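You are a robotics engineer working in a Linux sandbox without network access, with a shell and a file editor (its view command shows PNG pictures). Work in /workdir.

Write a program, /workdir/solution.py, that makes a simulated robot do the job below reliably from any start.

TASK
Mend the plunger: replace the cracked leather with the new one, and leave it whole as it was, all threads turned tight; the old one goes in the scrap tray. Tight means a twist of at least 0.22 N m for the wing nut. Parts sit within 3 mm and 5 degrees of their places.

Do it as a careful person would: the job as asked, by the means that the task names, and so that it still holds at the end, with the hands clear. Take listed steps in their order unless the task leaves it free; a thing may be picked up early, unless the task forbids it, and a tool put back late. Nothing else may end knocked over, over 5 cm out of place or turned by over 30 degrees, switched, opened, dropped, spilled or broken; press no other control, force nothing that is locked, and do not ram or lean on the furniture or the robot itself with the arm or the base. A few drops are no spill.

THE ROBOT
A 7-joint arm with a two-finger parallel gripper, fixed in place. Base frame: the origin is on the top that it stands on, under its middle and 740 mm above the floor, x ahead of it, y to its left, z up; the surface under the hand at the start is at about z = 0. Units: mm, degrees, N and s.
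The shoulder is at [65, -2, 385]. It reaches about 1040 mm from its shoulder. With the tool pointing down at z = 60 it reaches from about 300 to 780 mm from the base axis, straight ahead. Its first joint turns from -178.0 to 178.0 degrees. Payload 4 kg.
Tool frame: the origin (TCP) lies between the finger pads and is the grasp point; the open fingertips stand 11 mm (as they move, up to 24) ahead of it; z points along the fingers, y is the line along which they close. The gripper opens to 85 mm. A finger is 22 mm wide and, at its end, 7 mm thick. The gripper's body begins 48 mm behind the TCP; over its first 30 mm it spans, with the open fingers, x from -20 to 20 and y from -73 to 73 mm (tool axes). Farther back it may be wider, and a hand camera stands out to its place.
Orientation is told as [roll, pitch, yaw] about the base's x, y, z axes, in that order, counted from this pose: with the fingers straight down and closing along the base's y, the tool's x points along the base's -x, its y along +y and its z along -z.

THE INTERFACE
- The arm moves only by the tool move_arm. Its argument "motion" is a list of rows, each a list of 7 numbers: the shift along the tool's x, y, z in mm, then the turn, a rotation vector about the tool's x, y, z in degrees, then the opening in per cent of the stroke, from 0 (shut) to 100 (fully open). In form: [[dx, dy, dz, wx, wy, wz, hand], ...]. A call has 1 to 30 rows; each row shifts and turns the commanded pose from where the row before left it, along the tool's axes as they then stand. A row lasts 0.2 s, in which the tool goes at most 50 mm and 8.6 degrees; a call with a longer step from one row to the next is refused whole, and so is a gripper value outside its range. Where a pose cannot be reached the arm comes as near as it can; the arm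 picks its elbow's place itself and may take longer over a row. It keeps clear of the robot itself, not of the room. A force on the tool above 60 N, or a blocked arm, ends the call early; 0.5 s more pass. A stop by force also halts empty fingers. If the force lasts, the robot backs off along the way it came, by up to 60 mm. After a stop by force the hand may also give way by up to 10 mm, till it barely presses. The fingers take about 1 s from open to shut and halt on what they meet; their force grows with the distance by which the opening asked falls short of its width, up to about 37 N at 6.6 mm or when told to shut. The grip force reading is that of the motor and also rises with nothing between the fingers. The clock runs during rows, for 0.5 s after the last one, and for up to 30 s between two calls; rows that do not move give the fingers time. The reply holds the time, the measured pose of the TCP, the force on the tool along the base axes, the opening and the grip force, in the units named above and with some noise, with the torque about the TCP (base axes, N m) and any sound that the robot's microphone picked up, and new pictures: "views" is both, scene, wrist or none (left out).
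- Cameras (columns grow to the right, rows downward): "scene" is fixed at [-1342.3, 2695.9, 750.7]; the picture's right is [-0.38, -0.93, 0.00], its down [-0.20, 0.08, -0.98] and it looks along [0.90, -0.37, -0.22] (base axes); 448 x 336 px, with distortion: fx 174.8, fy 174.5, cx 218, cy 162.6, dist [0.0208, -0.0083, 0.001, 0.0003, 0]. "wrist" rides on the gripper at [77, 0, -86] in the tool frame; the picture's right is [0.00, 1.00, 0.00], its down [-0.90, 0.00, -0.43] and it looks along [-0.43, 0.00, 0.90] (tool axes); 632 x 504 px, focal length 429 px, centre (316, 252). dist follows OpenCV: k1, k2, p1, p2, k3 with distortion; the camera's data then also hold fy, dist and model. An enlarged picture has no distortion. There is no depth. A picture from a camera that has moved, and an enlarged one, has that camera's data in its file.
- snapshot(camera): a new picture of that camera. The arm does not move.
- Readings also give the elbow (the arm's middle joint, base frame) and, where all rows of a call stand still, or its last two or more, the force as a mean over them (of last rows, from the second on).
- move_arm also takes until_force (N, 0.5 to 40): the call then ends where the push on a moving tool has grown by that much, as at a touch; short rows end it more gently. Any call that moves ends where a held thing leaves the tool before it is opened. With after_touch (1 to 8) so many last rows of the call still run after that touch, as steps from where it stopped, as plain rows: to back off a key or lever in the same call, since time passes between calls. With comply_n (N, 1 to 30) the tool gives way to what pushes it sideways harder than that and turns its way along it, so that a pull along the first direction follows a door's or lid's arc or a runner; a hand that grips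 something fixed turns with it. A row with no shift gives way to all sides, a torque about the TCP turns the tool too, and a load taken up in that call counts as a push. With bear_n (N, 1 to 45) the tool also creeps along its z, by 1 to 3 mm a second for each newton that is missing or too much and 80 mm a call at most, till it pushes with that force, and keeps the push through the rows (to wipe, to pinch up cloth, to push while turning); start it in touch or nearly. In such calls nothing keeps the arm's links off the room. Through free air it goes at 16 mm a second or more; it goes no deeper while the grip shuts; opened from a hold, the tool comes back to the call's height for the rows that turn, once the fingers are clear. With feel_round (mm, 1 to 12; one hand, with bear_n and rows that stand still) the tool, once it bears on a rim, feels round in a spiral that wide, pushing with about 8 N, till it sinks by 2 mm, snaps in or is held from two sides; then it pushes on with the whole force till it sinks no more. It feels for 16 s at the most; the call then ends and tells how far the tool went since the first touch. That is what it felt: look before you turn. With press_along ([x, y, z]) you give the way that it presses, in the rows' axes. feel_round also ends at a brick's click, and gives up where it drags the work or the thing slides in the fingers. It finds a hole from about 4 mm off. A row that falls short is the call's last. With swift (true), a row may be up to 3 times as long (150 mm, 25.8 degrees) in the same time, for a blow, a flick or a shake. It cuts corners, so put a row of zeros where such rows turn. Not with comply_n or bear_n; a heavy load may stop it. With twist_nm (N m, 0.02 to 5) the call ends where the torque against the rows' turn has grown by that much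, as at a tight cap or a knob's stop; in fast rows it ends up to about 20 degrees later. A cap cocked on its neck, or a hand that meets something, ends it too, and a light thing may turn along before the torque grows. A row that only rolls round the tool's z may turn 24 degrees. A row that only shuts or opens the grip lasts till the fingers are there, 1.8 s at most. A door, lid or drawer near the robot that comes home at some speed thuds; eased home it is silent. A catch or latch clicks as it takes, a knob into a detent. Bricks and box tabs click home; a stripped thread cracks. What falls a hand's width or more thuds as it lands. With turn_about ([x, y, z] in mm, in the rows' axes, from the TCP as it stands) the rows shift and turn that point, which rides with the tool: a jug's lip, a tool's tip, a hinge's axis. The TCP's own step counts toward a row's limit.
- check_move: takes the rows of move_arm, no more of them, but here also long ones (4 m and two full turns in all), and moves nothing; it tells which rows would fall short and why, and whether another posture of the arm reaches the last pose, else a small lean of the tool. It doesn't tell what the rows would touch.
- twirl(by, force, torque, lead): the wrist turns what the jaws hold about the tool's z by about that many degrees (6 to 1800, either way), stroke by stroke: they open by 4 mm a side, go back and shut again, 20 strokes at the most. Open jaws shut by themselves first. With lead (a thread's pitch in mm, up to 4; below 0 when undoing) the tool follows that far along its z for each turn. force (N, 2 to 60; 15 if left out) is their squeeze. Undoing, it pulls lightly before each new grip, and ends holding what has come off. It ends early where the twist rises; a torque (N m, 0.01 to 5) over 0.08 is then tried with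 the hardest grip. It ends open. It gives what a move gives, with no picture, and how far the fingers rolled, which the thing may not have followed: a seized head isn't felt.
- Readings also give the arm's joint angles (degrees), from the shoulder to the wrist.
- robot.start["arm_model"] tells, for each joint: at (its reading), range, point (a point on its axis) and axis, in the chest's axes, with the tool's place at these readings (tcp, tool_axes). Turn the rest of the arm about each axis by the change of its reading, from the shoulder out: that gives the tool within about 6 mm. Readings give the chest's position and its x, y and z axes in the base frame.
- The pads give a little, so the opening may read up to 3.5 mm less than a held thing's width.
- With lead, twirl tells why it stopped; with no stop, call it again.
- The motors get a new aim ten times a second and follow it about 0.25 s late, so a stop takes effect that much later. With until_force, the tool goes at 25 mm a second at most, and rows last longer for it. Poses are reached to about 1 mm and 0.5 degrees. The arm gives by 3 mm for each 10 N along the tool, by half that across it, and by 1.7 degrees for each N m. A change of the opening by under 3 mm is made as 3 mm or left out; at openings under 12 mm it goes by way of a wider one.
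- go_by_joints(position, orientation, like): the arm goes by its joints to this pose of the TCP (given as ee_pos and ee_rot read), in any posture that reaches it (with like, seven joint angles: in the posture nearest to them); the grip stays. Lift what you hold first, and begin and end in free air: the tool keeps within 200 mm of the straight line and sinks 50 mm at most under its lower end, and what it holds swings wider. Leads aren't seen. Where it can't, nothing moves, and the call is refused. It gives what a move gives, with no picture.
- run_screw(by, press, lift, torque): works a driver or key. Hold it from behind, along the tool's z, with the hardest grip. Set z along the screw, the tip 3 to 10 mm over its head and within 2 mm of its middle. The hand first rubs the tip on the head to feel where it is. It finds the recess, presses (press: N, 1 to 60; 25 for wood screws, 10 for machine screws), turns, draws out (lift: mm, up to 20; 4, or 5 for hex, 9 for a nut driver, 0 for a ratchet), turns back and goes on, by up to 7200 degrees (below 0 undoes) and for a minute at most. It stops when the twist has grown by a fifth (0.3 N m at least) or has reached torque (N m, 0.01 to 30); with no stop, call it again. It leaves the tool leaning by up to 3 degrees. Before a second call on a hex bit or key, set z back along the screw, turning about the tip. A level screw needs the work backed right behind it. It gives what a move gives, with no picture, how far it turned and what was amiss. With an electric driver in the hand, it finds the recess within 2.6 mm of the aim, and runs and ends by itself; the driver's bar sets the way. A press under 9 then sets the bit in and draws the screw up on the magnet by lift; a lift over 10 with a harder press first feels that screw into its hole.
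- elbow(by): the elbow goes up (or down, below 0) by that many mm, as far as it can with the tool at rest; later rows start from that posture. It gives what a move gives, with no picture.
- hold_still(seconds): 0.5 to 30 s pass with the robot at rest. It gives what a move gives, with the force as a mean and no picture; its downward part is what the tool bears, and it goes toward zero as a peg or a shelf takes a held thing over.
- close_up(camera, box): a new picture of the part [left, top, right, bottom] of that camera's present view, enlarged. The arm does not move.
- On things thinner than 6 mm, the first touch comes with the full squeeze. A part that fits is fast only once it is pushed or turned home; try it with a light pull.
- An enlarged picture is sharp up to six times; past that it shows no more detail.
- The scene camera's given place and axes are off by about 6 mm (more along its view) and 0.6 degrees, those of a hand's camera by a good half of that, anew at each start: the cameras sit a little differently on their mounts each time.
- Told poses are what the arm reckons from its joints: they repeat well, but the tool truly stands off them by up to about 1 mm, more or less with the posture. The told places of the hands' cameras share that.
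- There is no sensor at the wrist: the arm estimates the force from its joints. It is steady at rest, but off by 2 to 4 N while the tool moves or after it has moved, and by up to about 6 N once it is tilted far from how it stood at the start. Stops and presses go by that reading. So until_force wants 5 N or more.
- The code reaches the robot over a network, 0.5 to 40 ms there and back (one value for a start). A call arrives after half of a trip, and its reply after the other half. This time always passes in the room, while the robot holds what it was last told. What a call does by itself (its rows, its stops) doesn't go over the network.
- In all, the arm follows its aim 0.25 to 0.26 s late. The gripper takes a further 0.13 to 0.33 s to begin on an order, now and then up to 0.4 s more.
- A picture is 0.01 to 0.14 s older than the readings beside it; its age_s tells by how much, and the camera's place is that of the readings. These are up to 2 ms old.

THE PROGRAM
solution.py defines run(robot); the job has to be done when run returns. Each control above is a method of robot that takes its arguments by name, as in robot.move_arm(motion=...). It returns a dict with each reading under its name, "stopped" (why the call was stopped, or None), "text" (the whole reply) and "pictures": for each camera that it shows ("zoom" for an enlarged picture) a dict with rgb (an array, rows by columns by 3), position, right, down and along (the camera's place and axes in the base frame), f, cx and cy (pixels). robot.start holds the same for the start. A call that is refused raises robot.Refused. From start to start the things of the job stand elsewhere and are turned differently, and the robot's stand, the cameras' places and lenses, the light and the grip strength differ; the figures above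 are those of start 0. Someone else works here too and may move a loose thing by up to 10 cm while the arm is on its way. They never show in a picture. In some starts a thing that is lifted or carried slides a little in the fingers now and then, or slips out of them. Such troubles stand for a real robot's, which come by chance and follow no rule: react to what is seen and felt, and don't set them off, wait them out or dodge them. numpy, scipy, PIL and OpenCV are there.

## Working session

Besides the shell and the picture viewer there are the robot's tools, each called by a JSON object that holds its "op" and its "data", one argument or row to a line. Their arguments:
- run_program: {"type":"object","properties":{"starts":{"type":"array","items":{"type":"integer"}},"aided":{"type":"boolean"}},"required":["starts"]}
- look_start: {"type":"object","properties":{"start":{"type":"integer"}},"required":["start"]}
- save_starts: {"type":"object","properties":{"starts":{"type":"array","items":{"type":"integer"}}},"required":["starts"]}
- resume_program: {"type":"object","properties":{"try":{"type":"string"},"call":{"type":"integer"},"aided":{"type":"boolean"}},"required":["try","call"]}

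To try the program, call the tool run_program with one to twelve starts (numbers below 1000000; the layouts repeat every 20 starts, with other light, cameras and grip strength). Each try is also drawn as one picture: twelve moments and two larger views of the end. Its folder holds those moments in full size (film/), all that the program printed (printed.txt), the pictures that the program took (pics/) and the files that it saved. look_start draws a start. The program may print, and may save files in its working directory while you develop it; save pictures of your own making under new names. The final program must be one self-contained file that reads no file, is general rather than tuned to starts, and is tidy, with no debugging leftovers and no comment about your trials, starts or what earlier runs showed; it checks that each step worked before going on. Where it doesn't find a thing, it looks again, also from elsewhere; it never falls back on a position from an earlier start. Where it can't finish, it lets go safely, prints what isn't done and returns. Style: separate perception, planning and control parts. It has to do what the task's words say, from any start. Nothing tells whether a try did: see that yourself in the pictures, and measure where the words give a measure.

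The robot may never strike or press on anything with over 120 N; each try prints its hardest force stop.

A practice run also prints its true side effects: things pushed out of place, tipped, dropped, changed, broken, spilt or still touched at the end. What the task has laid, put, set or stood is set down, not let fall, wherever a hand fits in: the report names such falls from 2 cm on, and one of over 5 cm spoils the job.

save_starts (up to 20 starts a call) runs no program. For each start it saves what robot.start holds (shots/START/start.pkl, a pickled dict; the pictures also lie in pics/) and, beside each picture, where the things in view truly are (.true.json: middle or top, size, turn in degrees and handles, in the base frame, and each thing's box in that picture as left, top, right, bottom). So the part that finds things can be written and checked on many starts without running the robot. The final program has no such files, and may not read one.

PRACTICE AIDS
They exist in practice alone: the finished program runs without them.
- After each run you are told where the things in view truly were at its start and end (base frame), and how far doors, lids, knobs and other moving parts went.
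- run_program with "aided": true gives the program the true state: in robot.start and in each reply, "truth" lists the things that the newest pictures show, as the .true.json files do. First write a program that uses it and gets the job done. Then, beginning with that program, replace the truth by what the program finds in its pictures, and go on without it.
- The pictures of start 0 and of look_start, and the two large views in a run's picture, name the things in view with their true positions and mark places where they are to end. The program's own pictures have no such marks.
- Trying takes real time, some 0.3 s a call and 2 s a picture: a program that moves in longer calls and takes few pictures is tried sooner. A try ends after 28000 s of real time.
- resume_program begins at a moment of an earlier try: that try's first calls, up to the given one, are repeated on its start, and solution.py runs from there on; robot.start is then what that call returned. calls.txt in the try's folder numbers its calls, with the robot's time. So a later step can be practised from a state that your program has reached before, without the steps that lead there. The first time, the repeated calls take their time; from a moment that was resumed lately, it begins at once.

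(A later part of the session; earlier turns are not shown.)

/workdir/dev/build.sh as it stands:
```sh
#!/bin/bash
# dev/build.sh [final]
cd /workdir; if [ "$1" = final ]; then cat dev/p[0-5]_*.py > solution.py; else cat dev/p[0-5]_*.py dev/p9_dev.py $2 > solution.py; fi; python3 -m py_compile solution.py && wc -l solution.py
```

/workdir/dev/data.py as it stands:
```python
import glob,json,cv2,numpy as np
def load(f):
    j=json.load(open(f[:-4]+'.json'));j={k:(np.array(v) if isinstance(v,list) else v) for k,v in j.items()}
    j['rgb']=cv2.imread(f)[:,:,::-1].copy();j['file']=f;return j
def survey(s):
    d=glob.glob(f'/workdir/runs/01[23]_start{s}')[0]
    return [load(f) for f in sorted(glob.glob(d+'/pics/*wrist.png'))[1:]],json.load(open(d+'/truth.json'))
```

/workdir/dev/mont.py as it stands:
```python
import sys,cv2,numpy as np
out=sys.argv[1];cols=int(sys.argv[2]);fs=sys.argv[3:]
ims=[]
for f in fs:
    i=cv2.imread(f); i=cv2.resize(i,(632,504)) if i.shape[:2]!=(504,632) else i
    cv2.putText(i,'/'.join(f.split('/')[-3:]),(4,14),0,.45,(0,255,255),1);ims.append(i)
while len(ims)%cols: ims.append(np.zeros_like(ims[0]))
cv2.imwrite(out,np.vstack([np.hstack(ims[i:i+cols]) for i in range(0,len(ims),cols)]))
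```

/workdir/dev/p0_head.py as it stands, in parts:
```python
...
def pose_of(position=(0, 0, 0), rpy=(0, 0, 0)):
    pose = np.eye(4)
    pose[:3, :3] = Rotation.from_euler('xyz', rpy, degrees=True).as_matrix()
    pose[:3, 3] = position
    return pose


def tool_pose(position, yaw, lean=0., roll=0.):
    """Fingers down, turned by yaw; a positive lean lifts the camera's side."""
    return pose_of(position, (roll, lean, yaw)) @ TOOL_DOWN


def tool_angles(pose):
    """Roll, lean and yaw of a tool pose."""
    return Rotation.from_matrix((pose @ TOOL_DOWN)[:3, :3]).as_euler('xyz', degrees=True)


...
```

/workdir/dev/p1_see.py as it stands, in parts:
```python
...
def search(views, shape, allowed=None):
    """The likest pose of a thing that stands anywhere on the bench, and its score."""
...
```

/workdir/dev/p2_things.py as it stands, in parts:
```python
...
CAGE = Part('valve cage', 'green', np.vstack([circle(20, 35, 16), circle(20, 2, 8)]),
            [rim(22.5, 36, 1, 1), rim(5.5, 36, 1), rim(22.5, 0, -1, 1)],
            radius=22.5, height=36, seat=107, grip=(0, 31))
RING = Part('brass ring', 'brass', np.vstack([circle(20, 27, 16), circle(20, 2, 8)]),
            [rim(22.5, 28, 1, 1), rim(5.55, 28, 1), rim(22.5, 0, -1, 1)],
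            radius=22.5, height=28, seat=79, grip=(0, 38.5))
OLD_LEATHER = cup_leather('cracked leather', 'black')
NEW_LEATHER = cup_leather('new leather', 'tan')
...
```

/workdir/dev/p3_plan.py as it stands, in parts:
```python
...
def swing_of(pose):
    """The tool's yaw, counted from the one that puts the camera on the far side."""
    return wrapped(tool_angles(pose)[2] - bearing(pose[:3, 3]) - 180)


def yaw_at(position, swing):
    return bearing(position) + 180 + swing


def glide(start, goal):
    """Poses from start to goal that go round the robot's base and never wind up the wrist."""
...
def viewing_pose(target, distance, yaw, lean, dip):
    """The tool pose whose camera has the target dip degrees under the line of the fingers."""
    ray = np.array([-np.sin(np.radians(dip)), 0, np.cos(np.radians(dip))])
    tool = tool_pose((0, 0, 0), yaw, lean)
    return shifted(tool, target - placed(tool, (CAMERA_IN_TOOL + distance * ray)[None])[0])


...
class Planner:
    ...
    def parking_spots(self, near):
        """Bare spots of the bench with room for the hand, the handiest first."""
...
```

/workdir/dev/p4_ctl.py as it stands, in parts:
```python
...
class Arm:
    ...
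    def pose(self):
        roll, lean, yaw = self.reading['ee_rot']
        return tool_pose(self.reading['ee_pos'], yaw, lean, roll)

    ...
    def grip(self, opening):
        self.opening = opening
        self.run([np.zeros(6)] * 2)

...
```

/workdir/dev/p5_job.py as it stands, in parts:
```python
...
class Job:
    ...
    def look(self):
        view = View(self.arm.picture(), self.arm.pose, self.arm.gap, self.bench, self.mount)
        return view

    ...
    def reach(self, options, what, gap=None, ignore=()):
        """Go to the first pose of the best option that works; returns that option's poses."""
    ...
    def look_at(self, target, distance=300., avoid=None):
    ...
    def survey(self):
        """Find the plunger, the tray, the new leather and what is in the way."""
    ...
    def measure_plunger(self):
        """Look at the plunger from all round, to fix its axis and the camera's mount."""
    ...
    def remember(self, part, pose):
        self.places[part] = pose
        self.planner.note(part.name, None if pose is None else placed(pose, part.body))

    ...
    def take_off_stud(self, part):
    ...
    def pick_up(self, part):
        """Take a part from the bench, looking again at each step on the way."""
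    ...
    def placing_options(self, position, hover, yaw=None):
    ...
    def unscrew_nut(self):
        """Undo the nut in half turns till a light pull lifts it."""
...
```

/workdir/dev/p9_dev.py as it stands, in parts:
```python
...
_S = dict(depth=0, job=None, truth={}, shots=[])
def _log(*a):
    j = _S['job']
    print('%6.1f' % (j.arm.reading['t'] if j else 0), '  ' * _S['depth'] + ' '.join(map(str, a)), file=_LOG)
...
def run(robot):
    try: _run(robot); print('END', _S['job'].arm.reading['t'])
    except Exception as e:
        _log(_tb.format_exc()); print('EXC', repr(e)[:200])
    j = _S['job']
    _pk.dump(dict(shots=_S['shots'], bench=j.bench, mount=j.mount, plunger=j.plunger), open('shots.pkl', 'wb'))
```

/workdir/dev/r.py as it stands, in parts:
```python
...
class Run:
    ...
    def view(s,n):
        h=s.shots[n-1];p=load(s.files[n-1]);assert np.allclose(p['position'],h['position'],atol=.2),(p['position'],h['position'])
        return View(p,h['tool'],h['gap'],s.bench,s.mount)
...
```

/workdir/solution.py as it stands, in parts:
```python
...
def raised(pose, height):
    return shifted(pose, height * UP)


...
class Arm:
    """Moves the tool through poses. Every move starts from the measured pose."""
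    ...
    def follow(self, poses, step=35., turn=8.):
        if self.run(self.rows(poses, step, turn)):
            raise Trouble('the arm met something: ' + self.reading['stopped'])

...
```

```bash
cd /workdir/runs; grep -n "screw_down_nut" 017_start8/log.txt | head -2; n=$(grep -n "> screw_down_nut" 017_start8/log.txt | cut -d: -f1); sed -n "$((n-12)),$((n+30))p" 017_start8/log.txt | cut -c1-250; echo; tail -32 017_start0/log.txt | cut -c1-200
```

```text
247: 392.5 > screw_down_nut
531: 766.3   !! screw_down_nut Trouble('the wing nut does not screw down')
 379.6     approach P([710.22 -20.51  26.  ] tilt 180.0 yaw -17)  -> False [709.8, -21.4, 25.4] [-0.1, 0.1, 163.4] F[1.3, -0.9, -1.1] Mz -0.05 gap 59.7/0 J[13, 75, 40, 57, 135, -61, -172]
 381.1   = settle_part #57 wing nut (P([710.52 -20.78   0.24] tilt 0.4 yaw 164), 0.91)  TRUE [710.0, -20.0] z0 0.0 yaw -17.0 tilt 0 0.1s
 382.9   grip 0.00  -> None [710.0, -20.7, 25.3] [-0.1, 0.1, 163.4] F[0.4, 0.5, -1.2] Mz -0.07 gap 20.7/46 J[14, 75, 40, 57, 135, -61, -172]
 384.4   = part_in_hand #58 wing nut (P([ 0.45  0.4  25.23] tilt 179.8 yaw 179), 0.83) slide [-0.6, -0.0, 0.4, 0.2] world P([710.37 -21.48  55.47] tilt 0.2 yaw 164) TRUE [710.0, -21.0] z0 55.0 yaw -17.0 tilt 0 0.0s
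 384.4 > slide_on 152.00
 384.4   > reach . the stud
 389.4     travel P([622.45  84.   202.07] tilt 179.6 yaw 98)  -> True [621.4, 83.8, 203.1] [-0.3, -0.2, -81.9] F[1.7, -0.2, -1.5] Mz -0.2 gap 20.7/44 J[24, 48, 28, 77, 157, -62, -74]
 389.4   = part_in_hand #59 wing nut (P([-0.74  0.22 24.54] tilt 179.9 yaw 179), 0.88) slide [-0.4, -1.2, 0.2, -0.5] world P([621.6   82.99 178.56] tilt 0.4 yaw -81) TRUE [622.0, 83.0] z0 178.0 yaw 98.0 tilt 1 0.0s
 391.2   > work_down 152.00
 392.5       ~ stopped in row 3: the force on the tool changed by as much as was asked; the commanded pose now lies on the row's line, as far along as the tool got
 392.5     approach P([622.5   83.9  174.07] tilt 179.6 yaw 98)  -> True [622.5, 84.8, 177.3] [-0.4, 0.0, -82.5] F[-0.1, -1.8, 0.7] Mz -0.12 gap 20.7/45 J[23, 50, 28, 78, 155, -59, -73]
 392.5     = part_in_hand #60 wing nut (P([-0.23 -0.16 24.96] tilt 179.6 yaw 179), 0.86) slide [-0.5, -0.7, -0.2, -0.1] world P([622.2   84.53 152.34] tilt 0.2 yaw -82) TRUE [622.0, 85.0] z0 152.0 yaw 100.0 tilt 0 0.0s
 392.5 > screw_down_nut
 397.0     ~ out of reach, approached as far as the arm can: row 9 (row 9: joint 7 at its end (1 is at the shoulder); short by 2.0 mm and 17.0 degrees)
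 397.0   roll -180 -0.75 {'rate': 18, 'twist_nm': 0.45} -> False [622.0, 84.9, 176.7] [0.2, 0.3, 147.4] F[0.3, -2.1, -1.0] Mz -0.12 gap 20.7/45 J[41, 89, 110, 79, 87, -110, -175]
 398.7   grip 59.00  -> None [621.1, 85.5, 175.9] [0.6, 0.0, 147.4] F[1.2, -0.7, -1.3] Mz -0.07 gap 58.8/0 J[41, 89, 110, 79, 87, -110, -176]
 401.4   roll 130.44 {'rate': 23} -> False [621.4, 85.6, 176.3] [-0.3, -0.6, -82.0] F[-1.2, -1.1, -2.3] Mz 0.11 gap 58.8/0 J[32, 54, 44, 78, 142, -64, -64]
 401.4   = part_on_stud #61 wing nut (P([621.81  84.15 151.62] tilt 0.0 yaw -30), 0.89)  TRUE [622.0, 85.0] z0 151.0 yaw -30.0 tilt 0 0.0s
 404.0   roll -128.02  -> False [621.2, 85.8, 175.9] [0.7, 0.1, 150.0] F[0.7, 0.2, -0.2] Mz -0.08 gap 58.8/0 J[43, 78, 92, 79, 102, -95, -174]
 408.1   grip 0.00  -> None [622.5, 84.4, 177.5] [-0.2, 0.6, 150.1] F[1.5, -2.3, -2.1] Mz 0.03 gap 20.7/44 J[43, 78, 92, 80, 102, -94, -173]
 409.6     ~ out of reach, approached as far as the arm can: row 1 (row 1: joint 7 at its end (1 is at the shoulder); short by 0.0 mm and 14.0 degrees)
 409.6   roll -52.14 -0.22 {'rate': 18, 'twist_nm': 0.45} -> False [622.5, 84.4, 177.3] [-0.6, 0.3, 146.7] F[3.2, -1.5, -1.8] Mz -0.01 gap 20.7/45 J[42, 85, 104, 80, 92, -104, -175]
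 411.3   grip 59.00  -> None [621.8, 84.5, 177.3] [-0.1, 0.1, 146.7] F[0.3, -1.5, -1.5] Mz -0.12 gap 58.8/0 J[42, 85, 104, 79, 92, -104, -175]
 413.9   roll 131.04 {'rate': 23} -> False [621.4, 83.9, 177.5] [0.7, 0.0, -82.0] F[1.1, -0.9, -0.9] Mz -0.2 gap 58.8/0 J[30, 52, 42, 80, 143, -62, -64]
 413.9   = part_on_stud #62 wing nut (P([622.32  84.41 151.54] tilt 0.0 yaw -34), 0.86)  TRUE [622.0, 85.0] z0 151.0 yaw -33.0 tilt 0 0.0s
 418.3   roll -132.17  -> False [620.0, 83.3, 177.0] [-0.5, 0.7, 145.9] F[0.4, -1.0, -1.9] Mz -0.05 gap 58.8/0 J[43, 84, 102, 81, 94, -102, -175]
 419.0   ~ out of reach, approached as far as the arm can: row 1 (row 1: joint 7 at its end (1 is at the shoulder); short by 5.0 mm and 1.0 degrees)
 422.2   grip 0.00  -> None [619.9, 86.3, 176.7] [-0.4, -0.1, 146.5] F[1.7, 1.1, 0.9] Mz -0.17 gap 20.7/44 J[43, 84, 101, 80, 94, -102, -175]
 422.9     ~ out of reach, approached as far as the arm can: row 1 (row 1: joint 7 at its end (1 is at the shoulder); short by 0.0 mm and 16.0 degrees)
 422.9   roll -48.14 -0.20 {'rate': 18, 'twist_nm': 0.45} -> False [619.9, 86.3, 176.7] [-0.4, -0.1, 146.5] F[2.0, 0.9, 0.9] Mz -0.18 gap 20.7/45 J[43, 84, 101, 80, 94, -102, -175]
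 424.4   grip 59.00  -> None [619.6, 85.4, 176.7] [-0.2, 0.3, 146.5] F[0.9, -2.0, 0.2] Mz -0.11 gap 58.8/0 J[43, 84, 102, 80, 94, -102, -175]
 427.1   roll 131.35 {'rate': 23} -> False [620.4, 85.0, 177.5] [0.3, 0.3, -82.0] F[0.6, 0.3, -0.9] Mz -0.19 gap 58.8/0 J[30, 53, 42, 79, 143, -62, -64]
 427.1   = part_on_stud #63 wing nut (P([622.39  84.34 151.99] tilt 0.0 yaw -34), 0.88)  TRUE [622.0, 85.0] z0 151.0 yaw -33.0 tilt 0 0.0s
 429.9   roll -132.06  -> False [617.4, 86.0, 175.9] [-0.2, 0.2, 146.3] F[0.5, -0.5, -0.9] Mz -0.14 gap 58.8/0 J[44, 82, 99, 81, 96, -100, -175]
 430.6   ~ out of reach, approached as far as the arm can: row 1 (row 1: joint 7 at its end (1 is at the shoulder); short by 7.0 mm and 1.0 degrees)
 431.3   ~ out of reach, approached as far as the arm can: row 1 (row 1: joint 7 at its end (1 is at the shoulder); short by 4.0 mm and 1.0 degrees)
 432.1   ~ out of reach, approached as far as the arm can: row 1 (row 1: joint 7 at its end (1 is at the shoulder); short by 4.0 mm and 1.0 degrees)
 433.8   grip 0.00  -> None [619.4, 86.4, 176.6] [-0.4, 0.2, 146.4] F[3.2, 1.6, -0.1] Mz -0.13 gap 20.7/45 J[42, 87, 106, 80, 90, -106, -175]
 434.5     ~ out of reach, approached as far as the arm can: row 1 (row 1: joint 7 at its end (1 is at the shoulder); short by 0.0 mm and 16.0 degrees)
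 434.5   roll -48.14 -0.20 {'rate': 18, 'twist_nm': 0.45} -> False [619.4, 86.4, 176.6] [-0.3, 0.2, 146.4] F[3.5, 1.6, 0.0] Mz -0.11 gap 20.7/45 J[42, 87, 106, 80, 90, -106, -175]
 436.0   grip 59.00  -> None [619.4, 86.4, 176.5] [-0.4, 0.2, 146.4] F[1.3, -0.2, -0.2] Mz -0.09 gap 58.8/0 J[42, 87, 106, 80, 90, -106, -175]
 438.7   roll 131.54 {'rate': 23} -> False [619.1, 86.8, 177.0] [0.3, 0.3, -82.0] F[-0.5, -0.9, 0.0] Mz -0.11 gap 58.8/0 J[31, 53, 42, 80, 142, -62, -64]
 438.7   = part_on_stud #64 wing nut (P([622.35  84.42 151.6 ] tilt 0.0 yaw -34), 0.85)  TRUE [622.0, 85.0] z0 151.0 yaw -33.0 tilt 0 0.0s

 488.7   roll 179.71 {'rate': 23} -> False [549.7, 379.4, 172.6] [-0.1, -0.3, -55.3] F[-1.2, 0.5, -0.2] Mz -0.07 gap 58.7/0 J[19, 63, -47, 62, 43, 71, 62]
 488.7   = part_on_stud #69 wing nut (P([550.13 379.23 146.91] tilt 0.0 yaw 125), 0.79)  TRUE [550.0, 380.0] z0 146.0 yaw 124.0 tilt 0 0.0s
 490.4   grip 0.00  -> None [550.0, 379.8, 172.6] [0.0, -0.3, -55.5] F[0.8, 1.5, -0.6] Mz -0.03 gap 20.9/37 J[19, 63, -46, 62, 43, 71, 62]
 493.6   roll -180.43 -0.75 {'rate': 18, 'twist_nm': 0.45} -> False [550.3, 378.7, 171.6] [0.0, 0.2, 123.7] F[1.7, -0.8, -0.7] Mz -0.02 gap 20.9/37 J[58, 61, 48, 65, -43, 71, -69]
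 495.1   grip 59.00  -> None [549.6, 379.8, 171.4] [0.0, 0.2, 124.2] F[-1.4, -0.2, -1.4] Mz 0.08 gap 58.7/0 J[58, 61, 48, 65, -43, 71, -69]
 498.1   roll 180.45 {'rate': 23} -> False [550.5, 379.3, 171.2] [-0.2, -0.3, -55.5] F[-0.4, 0.3, -1.6] Mz -0.13 gap 58.7/0 J[19, 63, -46, 62, 43, 71, 63]
 498.1   = part_on_stud #70 wing nut (P([549.76 379.1  145.3 ] tilt 0.0 yaw 123), 0.76)  TRUE [550.0, 380.0] z0 145.0 yaw -56.0 tilt 0 0.0s
 502.8   grip 0.00  -> None [550.3, 379.2, 170.9] [0.4, 0.0, -57.5] F[2.0, 2.9, -1.2] Mz -0.02 gap 20.9/37 J[19, 62, -45, 63, 42, 70, 61]
 505.8   roll -178.43 -0.74 {'rate': 18, 'twist_nm': 0.45} -> False [550.4, 378.8, 170.1] [-0.4, -0.1, 124.2] F[2.4, 1.7, -1.0] Mz -0.06 gap 20.9/37 J[59, 62, 52, 66, -47, 72, -66]
 508.2   grip 59.00  -> None [550.4, 378.2, 170.8] [-0.4, -0.1, 124.2] F[-1.7, -0.2, -0.9] Mz 0.08 gap 58.7/0 J[59, 62, 52, 66, -47, 72, -66]
 511.3   roll 180.29 {'rate': 23} -> False [549.3, 378.0, 169.2] [0.2, -0.1, -55.3] F[-1.0, 0.5, -0.3] Mz -0.01 gap 58.7/0 J[19, 63, -47, 63, 44, 70, 62]
 511.3   = part_on_stud #71 wing nut (P([549.67 379.06 144.45] tilt 0.0 yaw 126), 0.80)  TRUE [550.0, 380.0] z0 144.0 yaw 126.0 tilt 0 0.0s
 515.4   grip 0.00  -> None [550.5, 379.1, 170.4] [0.1, 0.2, -54.1] F[1.2, 2.2, -0.1] Mz 0.07 gap 20.9/37 J[18, 63, -47, 62, 44, 71, 64]
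 520.7   roll -181.43 -0.76 {'rate': 8, 'twist_nm': 0.45} -> False [549.8, 379.8, 169.4] [0.0, -0.2, 124.2] F[-1.0, 3.5, -0.7] Mz -0.03 gap 20.9/37 J[34, 55, -8, 64, 7, 62, -98]
 522.2   grip 59.00  -> None [550.6, 378.2, 170.4] [0.0, -0.1, 124.2] F[-1.1, -0.1, -0.9] Mz 0.04 gap 58.7/0 J[34, 55, -8, 64, 7, 62, -98]
 525.8   roll 180.28 {'rate': 23} -> False [550.3, 379.2, 169.9] [0.0, 0.1, -55.3] F[-1.8, -0.3, -1.5] Mz 0.0 gap 58.7/0 J[14, 71, -68, 62, 63, 80, 55]
 525.8   = part_on_stud #72 wing nut (P([549.66 379.12 143.67] tilt 0.0 yaw 125), 0.69)  TRUE [550.0, 380.0] z0 144.0 yaw -55.0 tilt 0 0.0s
 527.5   grip 0.00  -> None [550.5, 379.4, 170.5] [0.0, 0.1, -55.4] F[-0.5, 1.7, -0.7] Mz 0.01 gap 20.9/36 J[14, 71, -68, 62, 63, 80, 55]
 533.4   roll -180.43 -0.75 {'rate': 8, 'twist_nm': 0.45} -> False [550.9, 378.7, 169.7] [0.2, 0.0, 124.5] F[2.1, 1.1, -1.2] Mz 0.03 gap 20.5/37 J[22, 61, -38, 62, 35, 68, -113]
 535.7   grip 59.00  -> None [550.1, 379.3, 170.6] [0.2, 0.0, 124.5] F[-1.2, 0.4, 0.4] Mz 0.04 gap 59.8/0 J[22, 60, -38, 62, 35, 68, -113]
 539.2   roll 180.09 {'rate': 23} -> False [550.3, 379.1, 169.7] [0.2, 0.0, -55.3] F[0.0, 1.0, -0.4] Mz 0.01 gap 59.8/0 J[14, 72, -69, 63, 64, 81, 54]
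 539.2   = part_on_stud #73 wing nut (P([549.97 379.21 143.78] tilt 0.0 yaw 134), 0.73)  TRUE [550.0, 380.0] z0 143.0 yaw 135.0 tilt 0 0.0s
 540.0   roll 9.29  -> False [550.6, 378.9, 170.5] [0.0, -0.1, -46.0] F[0.0, 0.3, -1.1] Mz 0.04 gap 59.8/0 J[14, 72, -71, 62, 65, 82, 63]
 544.2   grip 0.00  -> None [550.4, 379.4, 170.1] [0.3, -0.1, -46.1] F[1.2, 2.0, -0.8] Mz 0.09 gap 20.9/37 J[13, 72, -70, 63, 65, 82, 63]
 546.6     ~ stopped in row 7: the torque grew by the amount asked; the commanded pose is now the measured one
 546.6   roll -189.43 -0.79 {'rate': 8, 'twist_nm': 0.45} -> True [550.2, 379.1, 169.9] [0.0, 0.0, -91.1] F[-1.1, -0.4, -0.2] Mz -0.21 gap 20.9/37 J[14, 70, -64, 62, 59, 78, 20]
 546.6   > tighten
 547.5     roll -5 {'rate': 3} -> False [550.2, 379.5, 169.8] [0.1, 0.0, -94.7] F[0.2, 0.8, -1.6] Mz 0.45 gap 20.9/37 J[15, 69, -63, 62, 59, 78, 17]
 548.4     roll -5 {'rate': 3} -> False [550.2, 379.5, 169.8] [0.0, 0.0, -99.4] F[1.2, 0.7, -0.1] Mz 0.55 gap 20.9/37 J[15, 69, -62, 62, 58, 78, 12]
 549.3     roll -5 {'rate': 3} -> False [550.2, 379.5, 169.8] [0.0, 0.0, -104.2] F[-0.1, 0.4, 0.2] Mz 0.93 gap 21.2/36 J[15, 69, -62, 62, 57, 77, 8]
 549.3 > let_go 260
 551.1   grip 59.00  -> None [550.3, 379.5, 169.9] [0.0, 0.0, -105.8] F[0.1, 0.4, -0.7] Mz 0.0 gap 59.0/0 J[15, 68, -61, 62, 57, 77, 6]
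```

```bash
cd /workdir; python3 - <<'EOF'
s=open('dev/p9_dev.py').read()
s=s.replace("_log(_tb.format_exc()); print","open('tb.txt','w').write(_tb.format_exc()); print")
open('dev/p9_dev.py','w').write(s)
EOF
cd runs; for s in 1 2 5; do echo == $s; grep '^ *[0-9]*\.[0-9] ' 017_start$s/log.txt | tail -14 | cut -c1-230; tail -3 017_start$s/calls.txt | cut -c1-300; done
```

```text
== 1
 187.7     ~ stopped in row 1: the force on the tool changed by as much as was asked; the commanded pose now lies on the row's line, as far along as the tool got
 187.7   approach P([339.  367.9 182.8] tilt 179.6 yaw 138)  -> True [339.1, 367.9, 177.9] [-0.1, 0.4, -42.2] F[0.6, -1.1, -0.3] Mz 0.07 gap 20.8/26 J[20, 51, -55, 100, 49, 57, 44]
 190.1   grip 59.00  -> None [339.1, 367.9, 177.9] [-0.1, 0.4, -42.8] F[1.7, -1.0, -0.2] Mz 0.1 gap 58.8/0 J[20, 51, -55, 100, 49, 57, 43]
 192.8   roll -179.87 {'rate': 23} -> False [339.2, 367.8, 177.9] [-0.3, -0.1, 137.2] F[-0.3, -1.6, 1.2] Mz 0.02 gap 58.8/0 J[93, 56, 72, 103, -59, 67, -44]
 192.8   = part_on_stud #24 wing nut (P([339.65 367.04 151.73] tilt 0.0 yaw -46), 0.85)  TRUE [339.0, 368.0] z0 152.0 yaw -47.0 tilt 0 0.0s
 196.0   grip 0.00  -> None [339.3, 367.5, 177.7] [0.3, 0.0, 134.4] F[-0.4, -1.1, 0.5] Mz 0.08 gap 20.8/26 J[93, 57, 72, 103, -59, 68, -48]
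 198.7   roll 183.03 0.76 {'rate': 20} -> False [339.4, 367.2, 178.2] [0.1, 0.2, -42.6] F[-0.7, 0.6, -0.1] Mz 0.12 gap 20.8/26 J[18, 53, -59, 100, 52, 59, 40]
 199.4   approach P([339.4 367.2 183.2] tilt 179.8 yaw 137)  -> False [339.3, 366.8, 182.6] [0.1, 0.2, -42.9] F[-0.2, -0.1, -0.5] Mz 0.05 gap 20.8/26 J[18, 52, -59, 100, 52, 59, 41]
 199.4   = part_in_hand #25 wing nut (P([-0.49  0.21 25.38] tilt 179.6 yaw 0), 0.89) slide [0.1, -1.1, 0.2, -0.6] world P([339.77 366.71 157.22] tilt 0.4 yaw 137) TRUE [340.0, 367.0] z0 157.0 yaw 135.0 tilt 0 0.0s
 199.4   > lift_off_stud
 200.5     ~ stopped in row 3: the held thing left the tool; the commanded pose is now the measured one
 200.5     !! lift_off_stud Dropped('stopped in row 3: the held thing left the tool; the commanded pose is now the measured one')
 200.5   !! unscrew_nut Dropped('stopped in row 3: the held thing left the tool; the commanded pose is now the measured one')
 200.5 Traceback (most recent call last):
136 199.4 s move_arm
137 199.4 s snapshot
138 200.5 s move_arm
== 2
 370.0     travel P([ 661.31 -130.24   95.  ] tilt 180.0 yaw -1)  -> True [661.8, -130.5, 93.4] [-0.2, -0.3, 178.6] F[-0.7, -0.5, -2.0] Mz 0.2 gap 68.1/0 J[-13, 60, 0, 66, 0, 53, 11]
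 370.0   = settle_part #52 valve cage (P([ 660.76 -128.95    0.16] tilt 0.3 yaw 135), 0.87)  TRUE [661.0, -130.0] z0 0.0 yaw 135.0 tilt 0 0.1s
 371.0   > lower_empty P([ 660.76 -128.95   31.  ] tilt 180.0 yaw -1)
 373.5     approach P([ 660.76 -128.95   31.  ] tilt 180.0 yaw -1)  -> False [660.9, -128.6, 30.6] [0.2, 0.0, 179.0] F[-0.5, -1.2, -2.1] Mz 0.21 gap 68.1/0 J[-12, 66, 0, 67, 0, 47, 11]
 373.5   = settle_part #53 valve cage (P([ 660.9  -129.34    0.68] tilt 0.3 yaw 135), 0.86)  TRUE [661.0, -130.0] z0 0.0 yaw 135.0 tilt 0 0.1s
 375.6   grip 0.00  -> None [661.2, -129.2, 31.5] [-0.3, 0.3, 179.0] F[-1.2, -1.3, -1.5] Mz 0.1 gap 44.7/29 J[-13, 66, 0, 67, 0, 47, 11]
 377.3   = part_in_hand #54 valve cage (P([ 0.47 -0.81 30.7 ] tilt 179.9 yaw -136), 0.93) slide [0.7, 0.9, -0.8, -0.1] world P([ 662.05 -127.14   55.41] tilt 0.5 yaw 135) TRUE [662.0, -128.0] z0 55.0 yaw 135.0 tilt 0 0.0s
 377.3 > slide_on 107
 377.3   > reach . the stud
 378.5       ~ stopped in row 4: the held thing left the tool; the commanded pose is now the measured one
 378.5       !! travel Dropped('stopped in row 4: the held thing left the tool; the commanded pose is now the measured one')
 378.5     !! reach Dropped('stopped in row 4: the held thing left the tool; the commanded pose is now the measured one')
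 378.5   !! slide_on Dropped('stopped in row 4: the held thing left the tool; the commanded pose is now the measured one')
 378.5 Traceback (most recent call last):
270 377.3 s snapshot
271 377.4 s check_move
272 378.5 s move_arm
== 5
 357.4     travel P([440.29 200.72  95.  ] tilt 180.0 yaw 36)  -> True [439.9, 200.5, 95.0] [0.1, -0.3, -144.1] F[0.1, 0.0, 2.0] Mz 0.12 gap 68.1/0 J[19, 45, -13, 109, 21, 28, -11]
 357.4   = settle_part #51 valve cage (P([440.12 199.51   0.48] tilt 0.0 yaw 180), 0.84)  TRUE [440.0, 200.0] z0 0.0 yaw -180.0 tilt 0 0.1s
 358.5   > lower_empty P([440.12 199.51  31.  ] tilt 180.0 yaw 36)
 361.0     approach P([440.12 199.51  31.  ] tilt 180.0 yaw 36)  -> False [440.0, 199.5, 31.5] [-0.1, 0.1, -144.1] F[-0.9, 0.2, 2.2] Mz 0.25 gap 68.1/0 J[21, 53, -9, 110, 23, 19, -12]
 361.0   = settle_part #52 valve cage (P([440.27 199.78   0.78] tilt 0.0 yaw 180), 0.85)  TRUE [440.0, 200.0] z0 0.0 yaw -180.0 tilt 0 0.1s
 363.4   grip 0.00  -> None [440.3, 199.9, 31.7] [0.0, -0.2, -144.1] F[-1.1, 0.6, 1.6] Mz 0.11 gap 44.8/42 J[21, 53, -9, 109, 23, 19, -13]
 364.9   = part_in_hand #53 valve cage (P([ 0.87  0.14 34.1 ] tilt 179.8 yaw -144), 0.95) slide [-0.0, 0.9, 0.1, 3.2] world P([440.83 199.48  52.2 ] tilt 0.2 yaw 180) TRUE [440.0, 200.0] z0 51.0 yaw -179.0 tilt 0 0.3s
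 364.9 > slide_on 107
 364.9   > reach . the stud
 366.5       ~ stopped in row 4: the held thing left the tool; the commanded pose is now the measured one
 366.5       !! travel Dropped('stopped in row 4: the held thing left the tool; the commanded pose is now the measured one')
 366.5     !! reach Dropped('stopped in row 4: the held thing left the tool; the commanded pose is now the measured one')
 366.5   !! slide_on Dropped('stopped in row 4: the held thing left the tool; the commanded pose is now the measured one')
 366.5 Traceback (most recent call last):
264 364.9 s snapshot
265 365.3 s check_move
266 366.5 s move_arm
```

```bash
cd /workdir/runs; for s in 0 1 2 3 4 5 6 7 8 9; do echo == $s $(grep "= calibrate" 017_start$s/log.txt | cut -c1-200); grep "part_in_hand" 017_start$s/log.txt | python3 -c "
import sys,re
for l in sys.stdin:
    m=re.search(r'#(\d+) (.*?) \(P.*\), ([\d.]+)\) slide \[(.*?)\] world P\(\[(.*?)\] tilt ([\d.]+).*TRUE \[(.*?)\] z0 ([-\d.]+).*tilt (\d+)',l)
    if not m: print('?',l[:150]); continue
    sl=[float(x) for x in m[4].split(',')];w=[float(x) for x in m[5].split()];t=[float(x) for x in m[7].split(',')]+[float(m[8])]
    e=[round(a-b,1) for a,b in zip(w,t)]
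    if float(m[3])<.6 or abs(sl[0])>3 or max(map(abs,sl[1:]))>1.8 or max(map(abs,e))>2 or int(m[9])>2: print('  ',l[:7],m[1],m[2],m[3],'slide',sl,'err',e,'z',t[2],'tilt',m[6],m[9])
"; done
```

```text
== 0 43.5 = calibrate #10 (P([ 0.94 3.53 10.5 ] tilt 0.2 yaw 0), P([549.91 379.02 0. ] tilt 0.0 yaw -180)) [ 0.94 3.53 10.5 0.2 -0.1 0.01] 0.4s
    322.6  45 new leather 0.68 slide [-3.6, 0.0, -0.2, -0.8] err [-2.0, -0.9, 0.2] z 75.0 tilt 3.5 1
== 1 40.5 = calibrate #10 (P([-1.43 1.77 -4.4 ] tilt 0.0 yaw -0), P([339.67 367.19 0. ] tilt 0.0 yaw -135)) [-1.43 1.77 -4.4 -0. 0. -0.13] 0.3s
== 2 41.1 = calibrate #10 (P([-2.52 -0.27 -3.67] tilt 0.2 yaw 0), P([551.28 -13.31 0. ] tilt 0.0 yaw 135)) [-2.52 -0.27 -3.67 0.13 -0.12 0.19] 0.4s
    195.8  26 wing nut 0.90 slide [0.2, 2.1, -0.0, -0.7] err [0.0, 1.8, 0.9] z 179.0 tilt 0.5 0
    264.4  35 cracked leather 0.73 slide [1.5, -0.4, -0.6, 2.4] err [0.6, 1.4, -1.9] z 178.0 tilt 1.5 1
    328.5  45 new leather 0.73 slide [0.9, 1.9, -0.8, -2.0] err [0.4, 0.8, -0.5] z 75.0 tilt 0.9 0
== 3 42.7 = calibrate #10 (P([ 0.06 -0.99 -4.01] tilt 0.2 yaw -0), P([401.68 379.93 0. ] tilt 0.0 yaw -0)) [ 0.06 -0.99 -4.01 -0.14 -0.18 -0.01] 0.4s
    309.3  43 new leather 0.53 slide [-0.4, -0.0, -0.3, 0.2] err [1.7, 0.3, -0.7] z 75.0 tilt 0.2 0
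== 4 40.4 = calibrate #10 (P([-1.68 -1.26 4.48] tilt 0.4 yaw 1), P([499.19 280.67 0. ] tilt 0.0 yaw -1)) [-1.68 -1.26 4.48 -0.08 -0.37 0.88] 0.4s
    300.7  44 new leather 0.70 slide [2.9, -0.4, -0.3, -0.5] err [0.4, 0.5, 2.8] z 74.0 tilt 3.1 4
    369.3  58 wing nut 0.81 slide [0.5, 0.2, -0.4, -0.8] err [-1.9, 2.2, 1.8] z 176.0 tilt 0.6 1
== 5 41.5 = calibrate #10 (P([ 0.74 -0.19 -1.91] tilt 0.3 yaw -0), P([450.91 329.38 0. ] tilt 0.0 yaw 180)) [ 0.74 -0.19 -1.91 0.21 0.14 -0.04] 0.4s
    364.9  53 valve cage 0.95 slide [-0.0, 0.9, 0.1, 3.2] err [0.8, -0.5, 1.2] z 51.0 tilt 0.2 0
== 6 42.5 = calibrate #10 (P([-1.21 0.06 1.6 ] tilt 0.1 yaw -0), P([449.57 330.89 0. ] tilt 0.0 yaw 180)) [-1.21 0.06 1.6 -0.01 -0.14 -0.05] 0.4s
    206.5  26 wing nut 0.84 slide [-0.5, 2.0, 0.5, -1.2] err [-0.4, 0.8, 1.3] z 179.0 tilt 0.5 1
    338.3  44 new leather 0.83 slide [-4.1, 2.9, -1.4, -4.8] err [-0.2, 1.6, 2.9] z 140.0 tilt 4.2 5
== 7 45.4 = calibrate #10 (P([ 2.84 -0.47 -3.69] tilt 0.0 yaw -0), P([449.64 379.99 0. ] tilt 0.0 yaw -180)) [ 2.84 -0.47 -3.69 -0.03 -0.02 -0.18] 0.3s
    275.6  36 cracked leather 0.68 slide [0.9, 0.6, -0.3, 2.6] err [-0.5, 0.2, -1.2] z 59.0 tilt 1.2 0
== 8 43.2 = calibrate #10 (P([-3.42 -0.55 6.37] tilt 0.2 yaw -0), P([622.28 84.32 0. ] tilt 0.0 yaw 45)) [-3.42 -0.55 6.37 -0.19 0.05 -0.15] 0.4s
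== 9 40.0 = calibrate #10 (P([-0.98 -3.13 0.99] tilt 0.1 yaw -0), P([450.52 279.75 0. ] tilt 0.0 yaw -0)) [-0.98 -3.13 0.99 -0.05 -0.03 -0. ] 0.4s
    297.2  42 new leather 0.72 slide [-5.0, -1.0, 0.1, -1.0] err [-0.5, -1.2, -0.5] z 139.0 tilt 4.8 1
    301.5  43 new leather 0.75 slide [2.3, 2.6, 0.1, -2.0] err [-0.2, -0.2, 1.4] z 140.0 tilt 2.2 2
    313.1  44 new leather 0.67 slide [3.6, 0.5, -0.0, 0.0] err [0.7, 0.1, -0.0] z 75.0 tilt 1.4 0
```

```bash
cd /workdir; cat > dev/x1.py <<'EOF'

def run(robot):
    arm = Arm(robot)
    print(robot.start['text'][:600])
    def tr():
        r = robot.snapshot(camera='wrist'); print(arm.reading['t'], arm.gap, [(x['name'], x['centre'], x['tilt'], x['yaw']) for x in r['truth'] if x['name'] in ('valve cage','wing nut')])
    tr()
    for _ in range(4):
        arm.reading = robot.hold_still(seconds=1); tr()
    arm.opening = 85
    arm.follow([raised(arm.pose, 120)]); tr()
EOF
cat dev/p[0-5]_*.py dev/x1.py > solution.py
```

```text
(no output)
```

{"op": "resume_program", "data": {
  "try": "runs/017_start2",
  "call": 272,
  "aided": true
}}

```text
start 2: the program ran to its end; ended at 386 s after 11 calls; force stops 0; side effects: none; picture: runs/018_start2/film.png
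truly, at the start (base frame, mm): new leather middle [735.0, -37.0, 10.0], turned -93.0 degrees; brass ring middle [552.0, -14.0, 93.0], turned 135.0 degrees; valve cage middle [552.0, -14.0, 125.0], turned 135.0 degrees; wing nut middle [552.0, -14.0, 155.0], turned 135.0 degrees; cracked leather middle [552.0, -14.0, 85.0], turned 135.0 degrees; scrap tin top [382.0, 156.0, 4.0], turned 135.0 degrees; scrap tray middle [382.0, 156.0, 13.0], turned 135.0 degrees
truly, at the end (base frame, mm): new leather middle [552.0, -14.0, 85.0], turned -96.0 degrees; brass ring middle [552.0, -13.0, 93.0], turned 134.0 degrees; valve cage middle [684.0, -66.0, 23.0], turned 160.0 degrees; wing nut middle [640.0, 79.0, 12.0], turned -93.0 degrees; cracked leather middle [381.0, 158.0, 14.0], turned -159.0 degrees; scrap tin top [382.0, 156.0, 4.0], turned 135.0 degrees; leaflet middle [459.0, -329.0, 133.0], turned 140.0 degrees
t: 378.5
ee_pos: [661.2, -128.2, 161.9]
ee_rot: [0.0, 0.0, 179.1]
ft_force: [0.3, -0.6, -1.7]
moment: [0.09, 0.2, 0.01]
finger_gap: 21.3
gripper_force: 0.9
joint angles: [-12.3, 54.6, -0.4, 65.5, 0.3, 60.0, 11.0]
elbow: [393.9, -78.0, 629.1]
joints allow a turn about the tool's z of: [220.0, -190.0]
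chest position: [-0.0, 0.2, 384.9]
chest axes: [[1.0, 0.0, 0.0], [0.0, 1.0, 0.0], [0.0, 0.0, 1.0]]
stopped in row 4: the held thing left the tool; the commanded pose is now the measured one
378.5 21.3 [('valve cage', [684.0, -66.0, 23.0], 90, 160.0), ('wing nut', [640.0, 79.0, 12.0], 0, -93.0)]
380.0 0.0 [('valve cage', [684.0, -66.0, 23.0], 90, 160.0), ('wing nut', [640.0, 79.0, 12.0], 0, -93.0)]
381.6 0.0 [('valve cage', [684.0, -66.0, 23.0], 90, 160.0), ('wing nut', [640.0, 79.0, 12.0], 0, -93.0)]
383.1 0.0 [('valve cage', [684.0, -66.0, 23.0], 90, 160.0), ('wing nut', [640.0, 79.0, 12.0], 0, -93.0)]
384.6 0.0 [('valve cage', [684.0, -66.0, 23.0], 90, 160.0), ('wing nut', [640.0, 79.0, 12.0], 0, -93.0)]
385.9 75.6 [('valve cage', [684.0, -66.0, 23.0], 90, 160.0), ('wing nut', [640.0, 79.0, 12.0], 0, -93.0)]
```

{"op": "resume_program", "data": {
  "try": "runs/017_start5",
  "call": 266,
  "aided": true
}}

```text
start 5: the program ran to its end; ended at 396 s after 11 calls; force stops 0; side effects: none; picture: runs/019_start5/film.png
truly, at the start (base frame, mm): new leather middle [545.0, 424.0, 10.0], turned 94.0 degrees; brass ring middle [450.0, 330.0, 93.0], turned 180.0 degrees; valve cage middle [450.0, 330.0, 125.0], turned 180.0 degrees; wing nut middle [450.0, 330.0, 155.0], turned 180.0 degrees; cracked leather middle [450.0, 330.0, 85.0], turned 180.0 degrees; scrap tin top [210.0, 330.0, 4.0], turned 180.0 degrees; scrap tray middle [210.0, 330.0, 13.0], turned 180.0 degrees
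truly, at the end (base frame, mm): new leather middle [450.0, 329.0, 85.0], turned 156.0 degrees; brass ring middle [595.0, 350.0, 14.0], turned 180.0 degrees; valve cage middle [439.0, 200.0, 18.0], turned -180.0 degrees; wing nut middle [431.0, 470.0, 12.0], turned -53.0 degrees; cracked leather middle [214.0, 330.0, 14.0], turned 80.0 degrees; scrap tin top [210.0, 330.0, 4.0], turned 180.0 degrees
t: 387.5
ee_pos: [443.5, 321.1, 272.7]
ee_rot: [0.0, 2.6, -140.5]
ft_force: [-1.3, -1.3, 0.1]
moment: [0.14, -0.22, 0.14]
finger_gap: 0.0
gripper_force: 32.8
joint angles: [35.0, 31.5, -7.4, 89.9, 4.7, 56.3, -4.3]
elbow: [242.8, 121.0, 743.9]
joints allow a turn about the tool's z of: [220.0, -220.0]
chest position: [0.1, -0.0, 384.8]
chest axes: [[1.0, 0.0, 0.0], [0.0, 1.0, 0.0], [0.0, 0.0, 1.0]]
387.5 0.0 [('valve cage', [439.0, 200.0, 18.0], 0, -180.0), ('wing nut', [431.0, 470.0, 12.0], 0, -53.0)]
389.1 0.0 [('valve cage', [439.0, 200.0, 18.0], 0, -180.0), ('wing nut', [431.0, 470.0, 12.0], 0, -53.0)]
390.7 0.0 [('valve cage', [439.0, 200.0, 18.0], 0, -180.0), ('wing nut', [431.0, 470.0, 12.0], 0, -53.0)]
392.3 0.0 [('valve cage', [439.0, 200.0, 18.0], 0, -180.0), ('wing nut', [431.0, 470.0, 12.0], 0, -53.0)]
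393.8 0.0 [('valve cage', [439.0, 200.0, 18.0], 0, -180.0), ('wing nut', [431.0, 470.0, 12.0], 0, -53.0)]
396.0 84.7 [('valve cage', [439.0, 200.0, 18.0], 0, -180.0), ('wing nut', [431.0, 470.0, 12.0], 0, -53.0)]
```

```bash
cd /workdir; ls runs/018_start2/pics runs/018_start2/film; python3 dev/mont.py dev/m.png 3 $(ls runs/018_start2/pics/*wrist.png | sed -n '1p;$p') $(ls runs/017_start2/pics/*wrist.png | tail -1) $(ls runs/017_start2/film/*.png | tail -3)
```

```text
runs/018_start2/film:
00_0s.png
01_31s.png
02_49s.png
03_75s.png
04_92s.png
05_119s.png
06_143s.png
07_182s.png
08_216s.png
09_272s.png
10_327s.png
11_386s.png

runs/018_start2/pics:
311_wrist.json
311_wrist.png
313_wrist.json
313_wrist.png
315_wrist.json
315_wrist.png
317_wrist.json
317_wrist.png
319_wrist.json
319_wrist.png
322_wrist.json
322_wrist.png
```

View /workdir/dev/m.png

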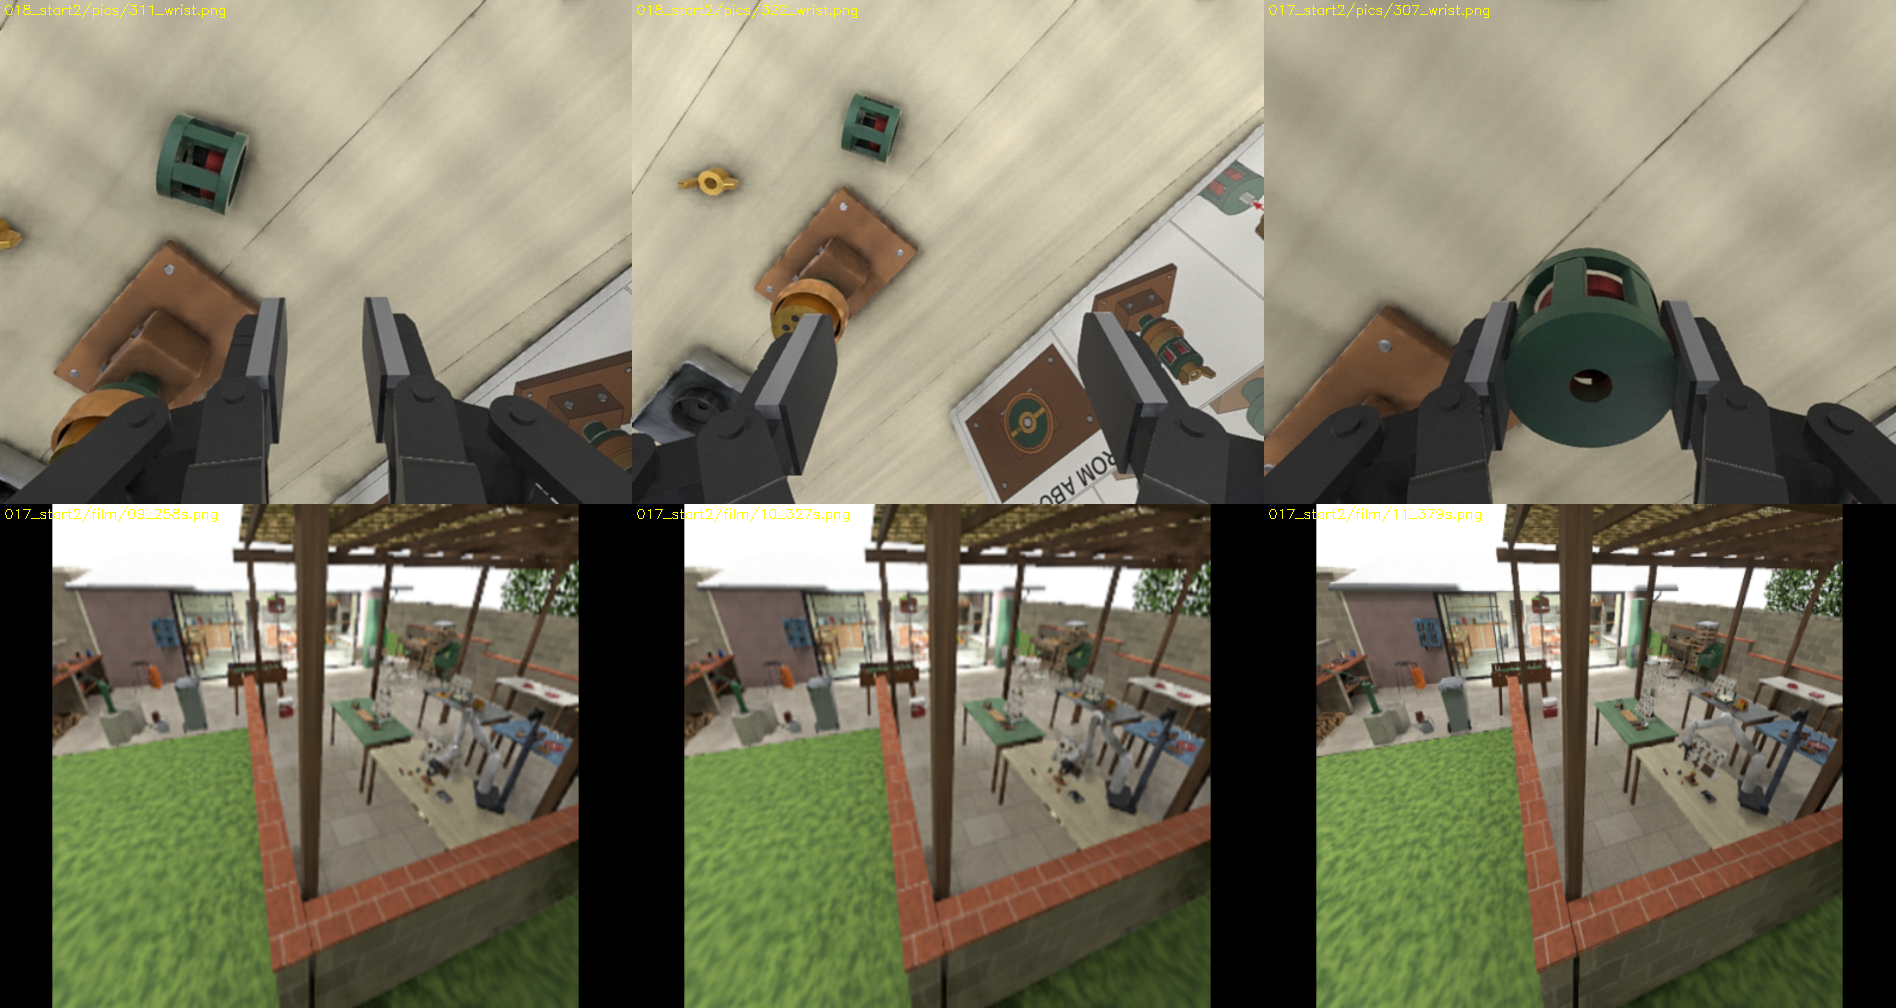

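```bash
cd /workdir
cat > dev/x2.py <<'EOF'

def _run(robot):
    job = Job(robot); job.yaws = {}; arm = job.arm
    rng = np.random.default_rng(int(abs(robot.start['ee_pos'][0] * 10 + robot.start['pictures']['wrist']['rgb'].sum())))
    job.survey(); job.measure_plunger()
    def toss():
        part = job.held
        spot = job.planner.parking_spots(job.plunger[:3, 3])[0]
        poses = job.reach(job.placing_options(spot, rng.uniform(90, 170)), 'x')
        r, l, y = tool_angles(arm.pose)
        lean = l + (rng.uniform(-80, -50) if part.soft else rng.uniform(10, 50))
        arm.follow(glide(arm.pose, tool_pose(arm.pose[:3, 3], y, lean)))
        job.held = None; arm.grip(85); arm.reading = robot.hold_still(seconds=1.5)
        job.look_at(spot, 450)
        t = _S['truth'].get(part.name)
        if t is None: return _log('LOST', part.name)
        c = np.array(t['centre']); _log('FELL', part.name, t, 'from', spot, 'lean', lean - l, 'shot', len(_S['shots']))
        job.remember(part, pose_of(c * (1, 1, 0)))
        s0 = swing_of(arm.pose)
        for ds, tilt in ((-50, 5), (50, 5), (0, 30)):
            opts = [([viewing_pose(c, 230, yaw_at(c, s), tilt, 25)], abs(s - s0 - ds)) for s in range(-120, 121, 15)]
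            try: job.reach(opts, 'v'); job.look(); _log('VIEW', part.name, len(_S['shots']))
            except Trouble: pass
    try: job.unscrew_nut(); toss()
    except Dropped: _log('slipped'); return
    for part in (CAGE, RING, OLD_LEATHER):
        job.take_off_stud(part); toss()
    job.pick_up(NEW_LEATHER); toss()
EOF
dev/build.sh dev dev/x2.py
```

```text
1410 solution.py
```

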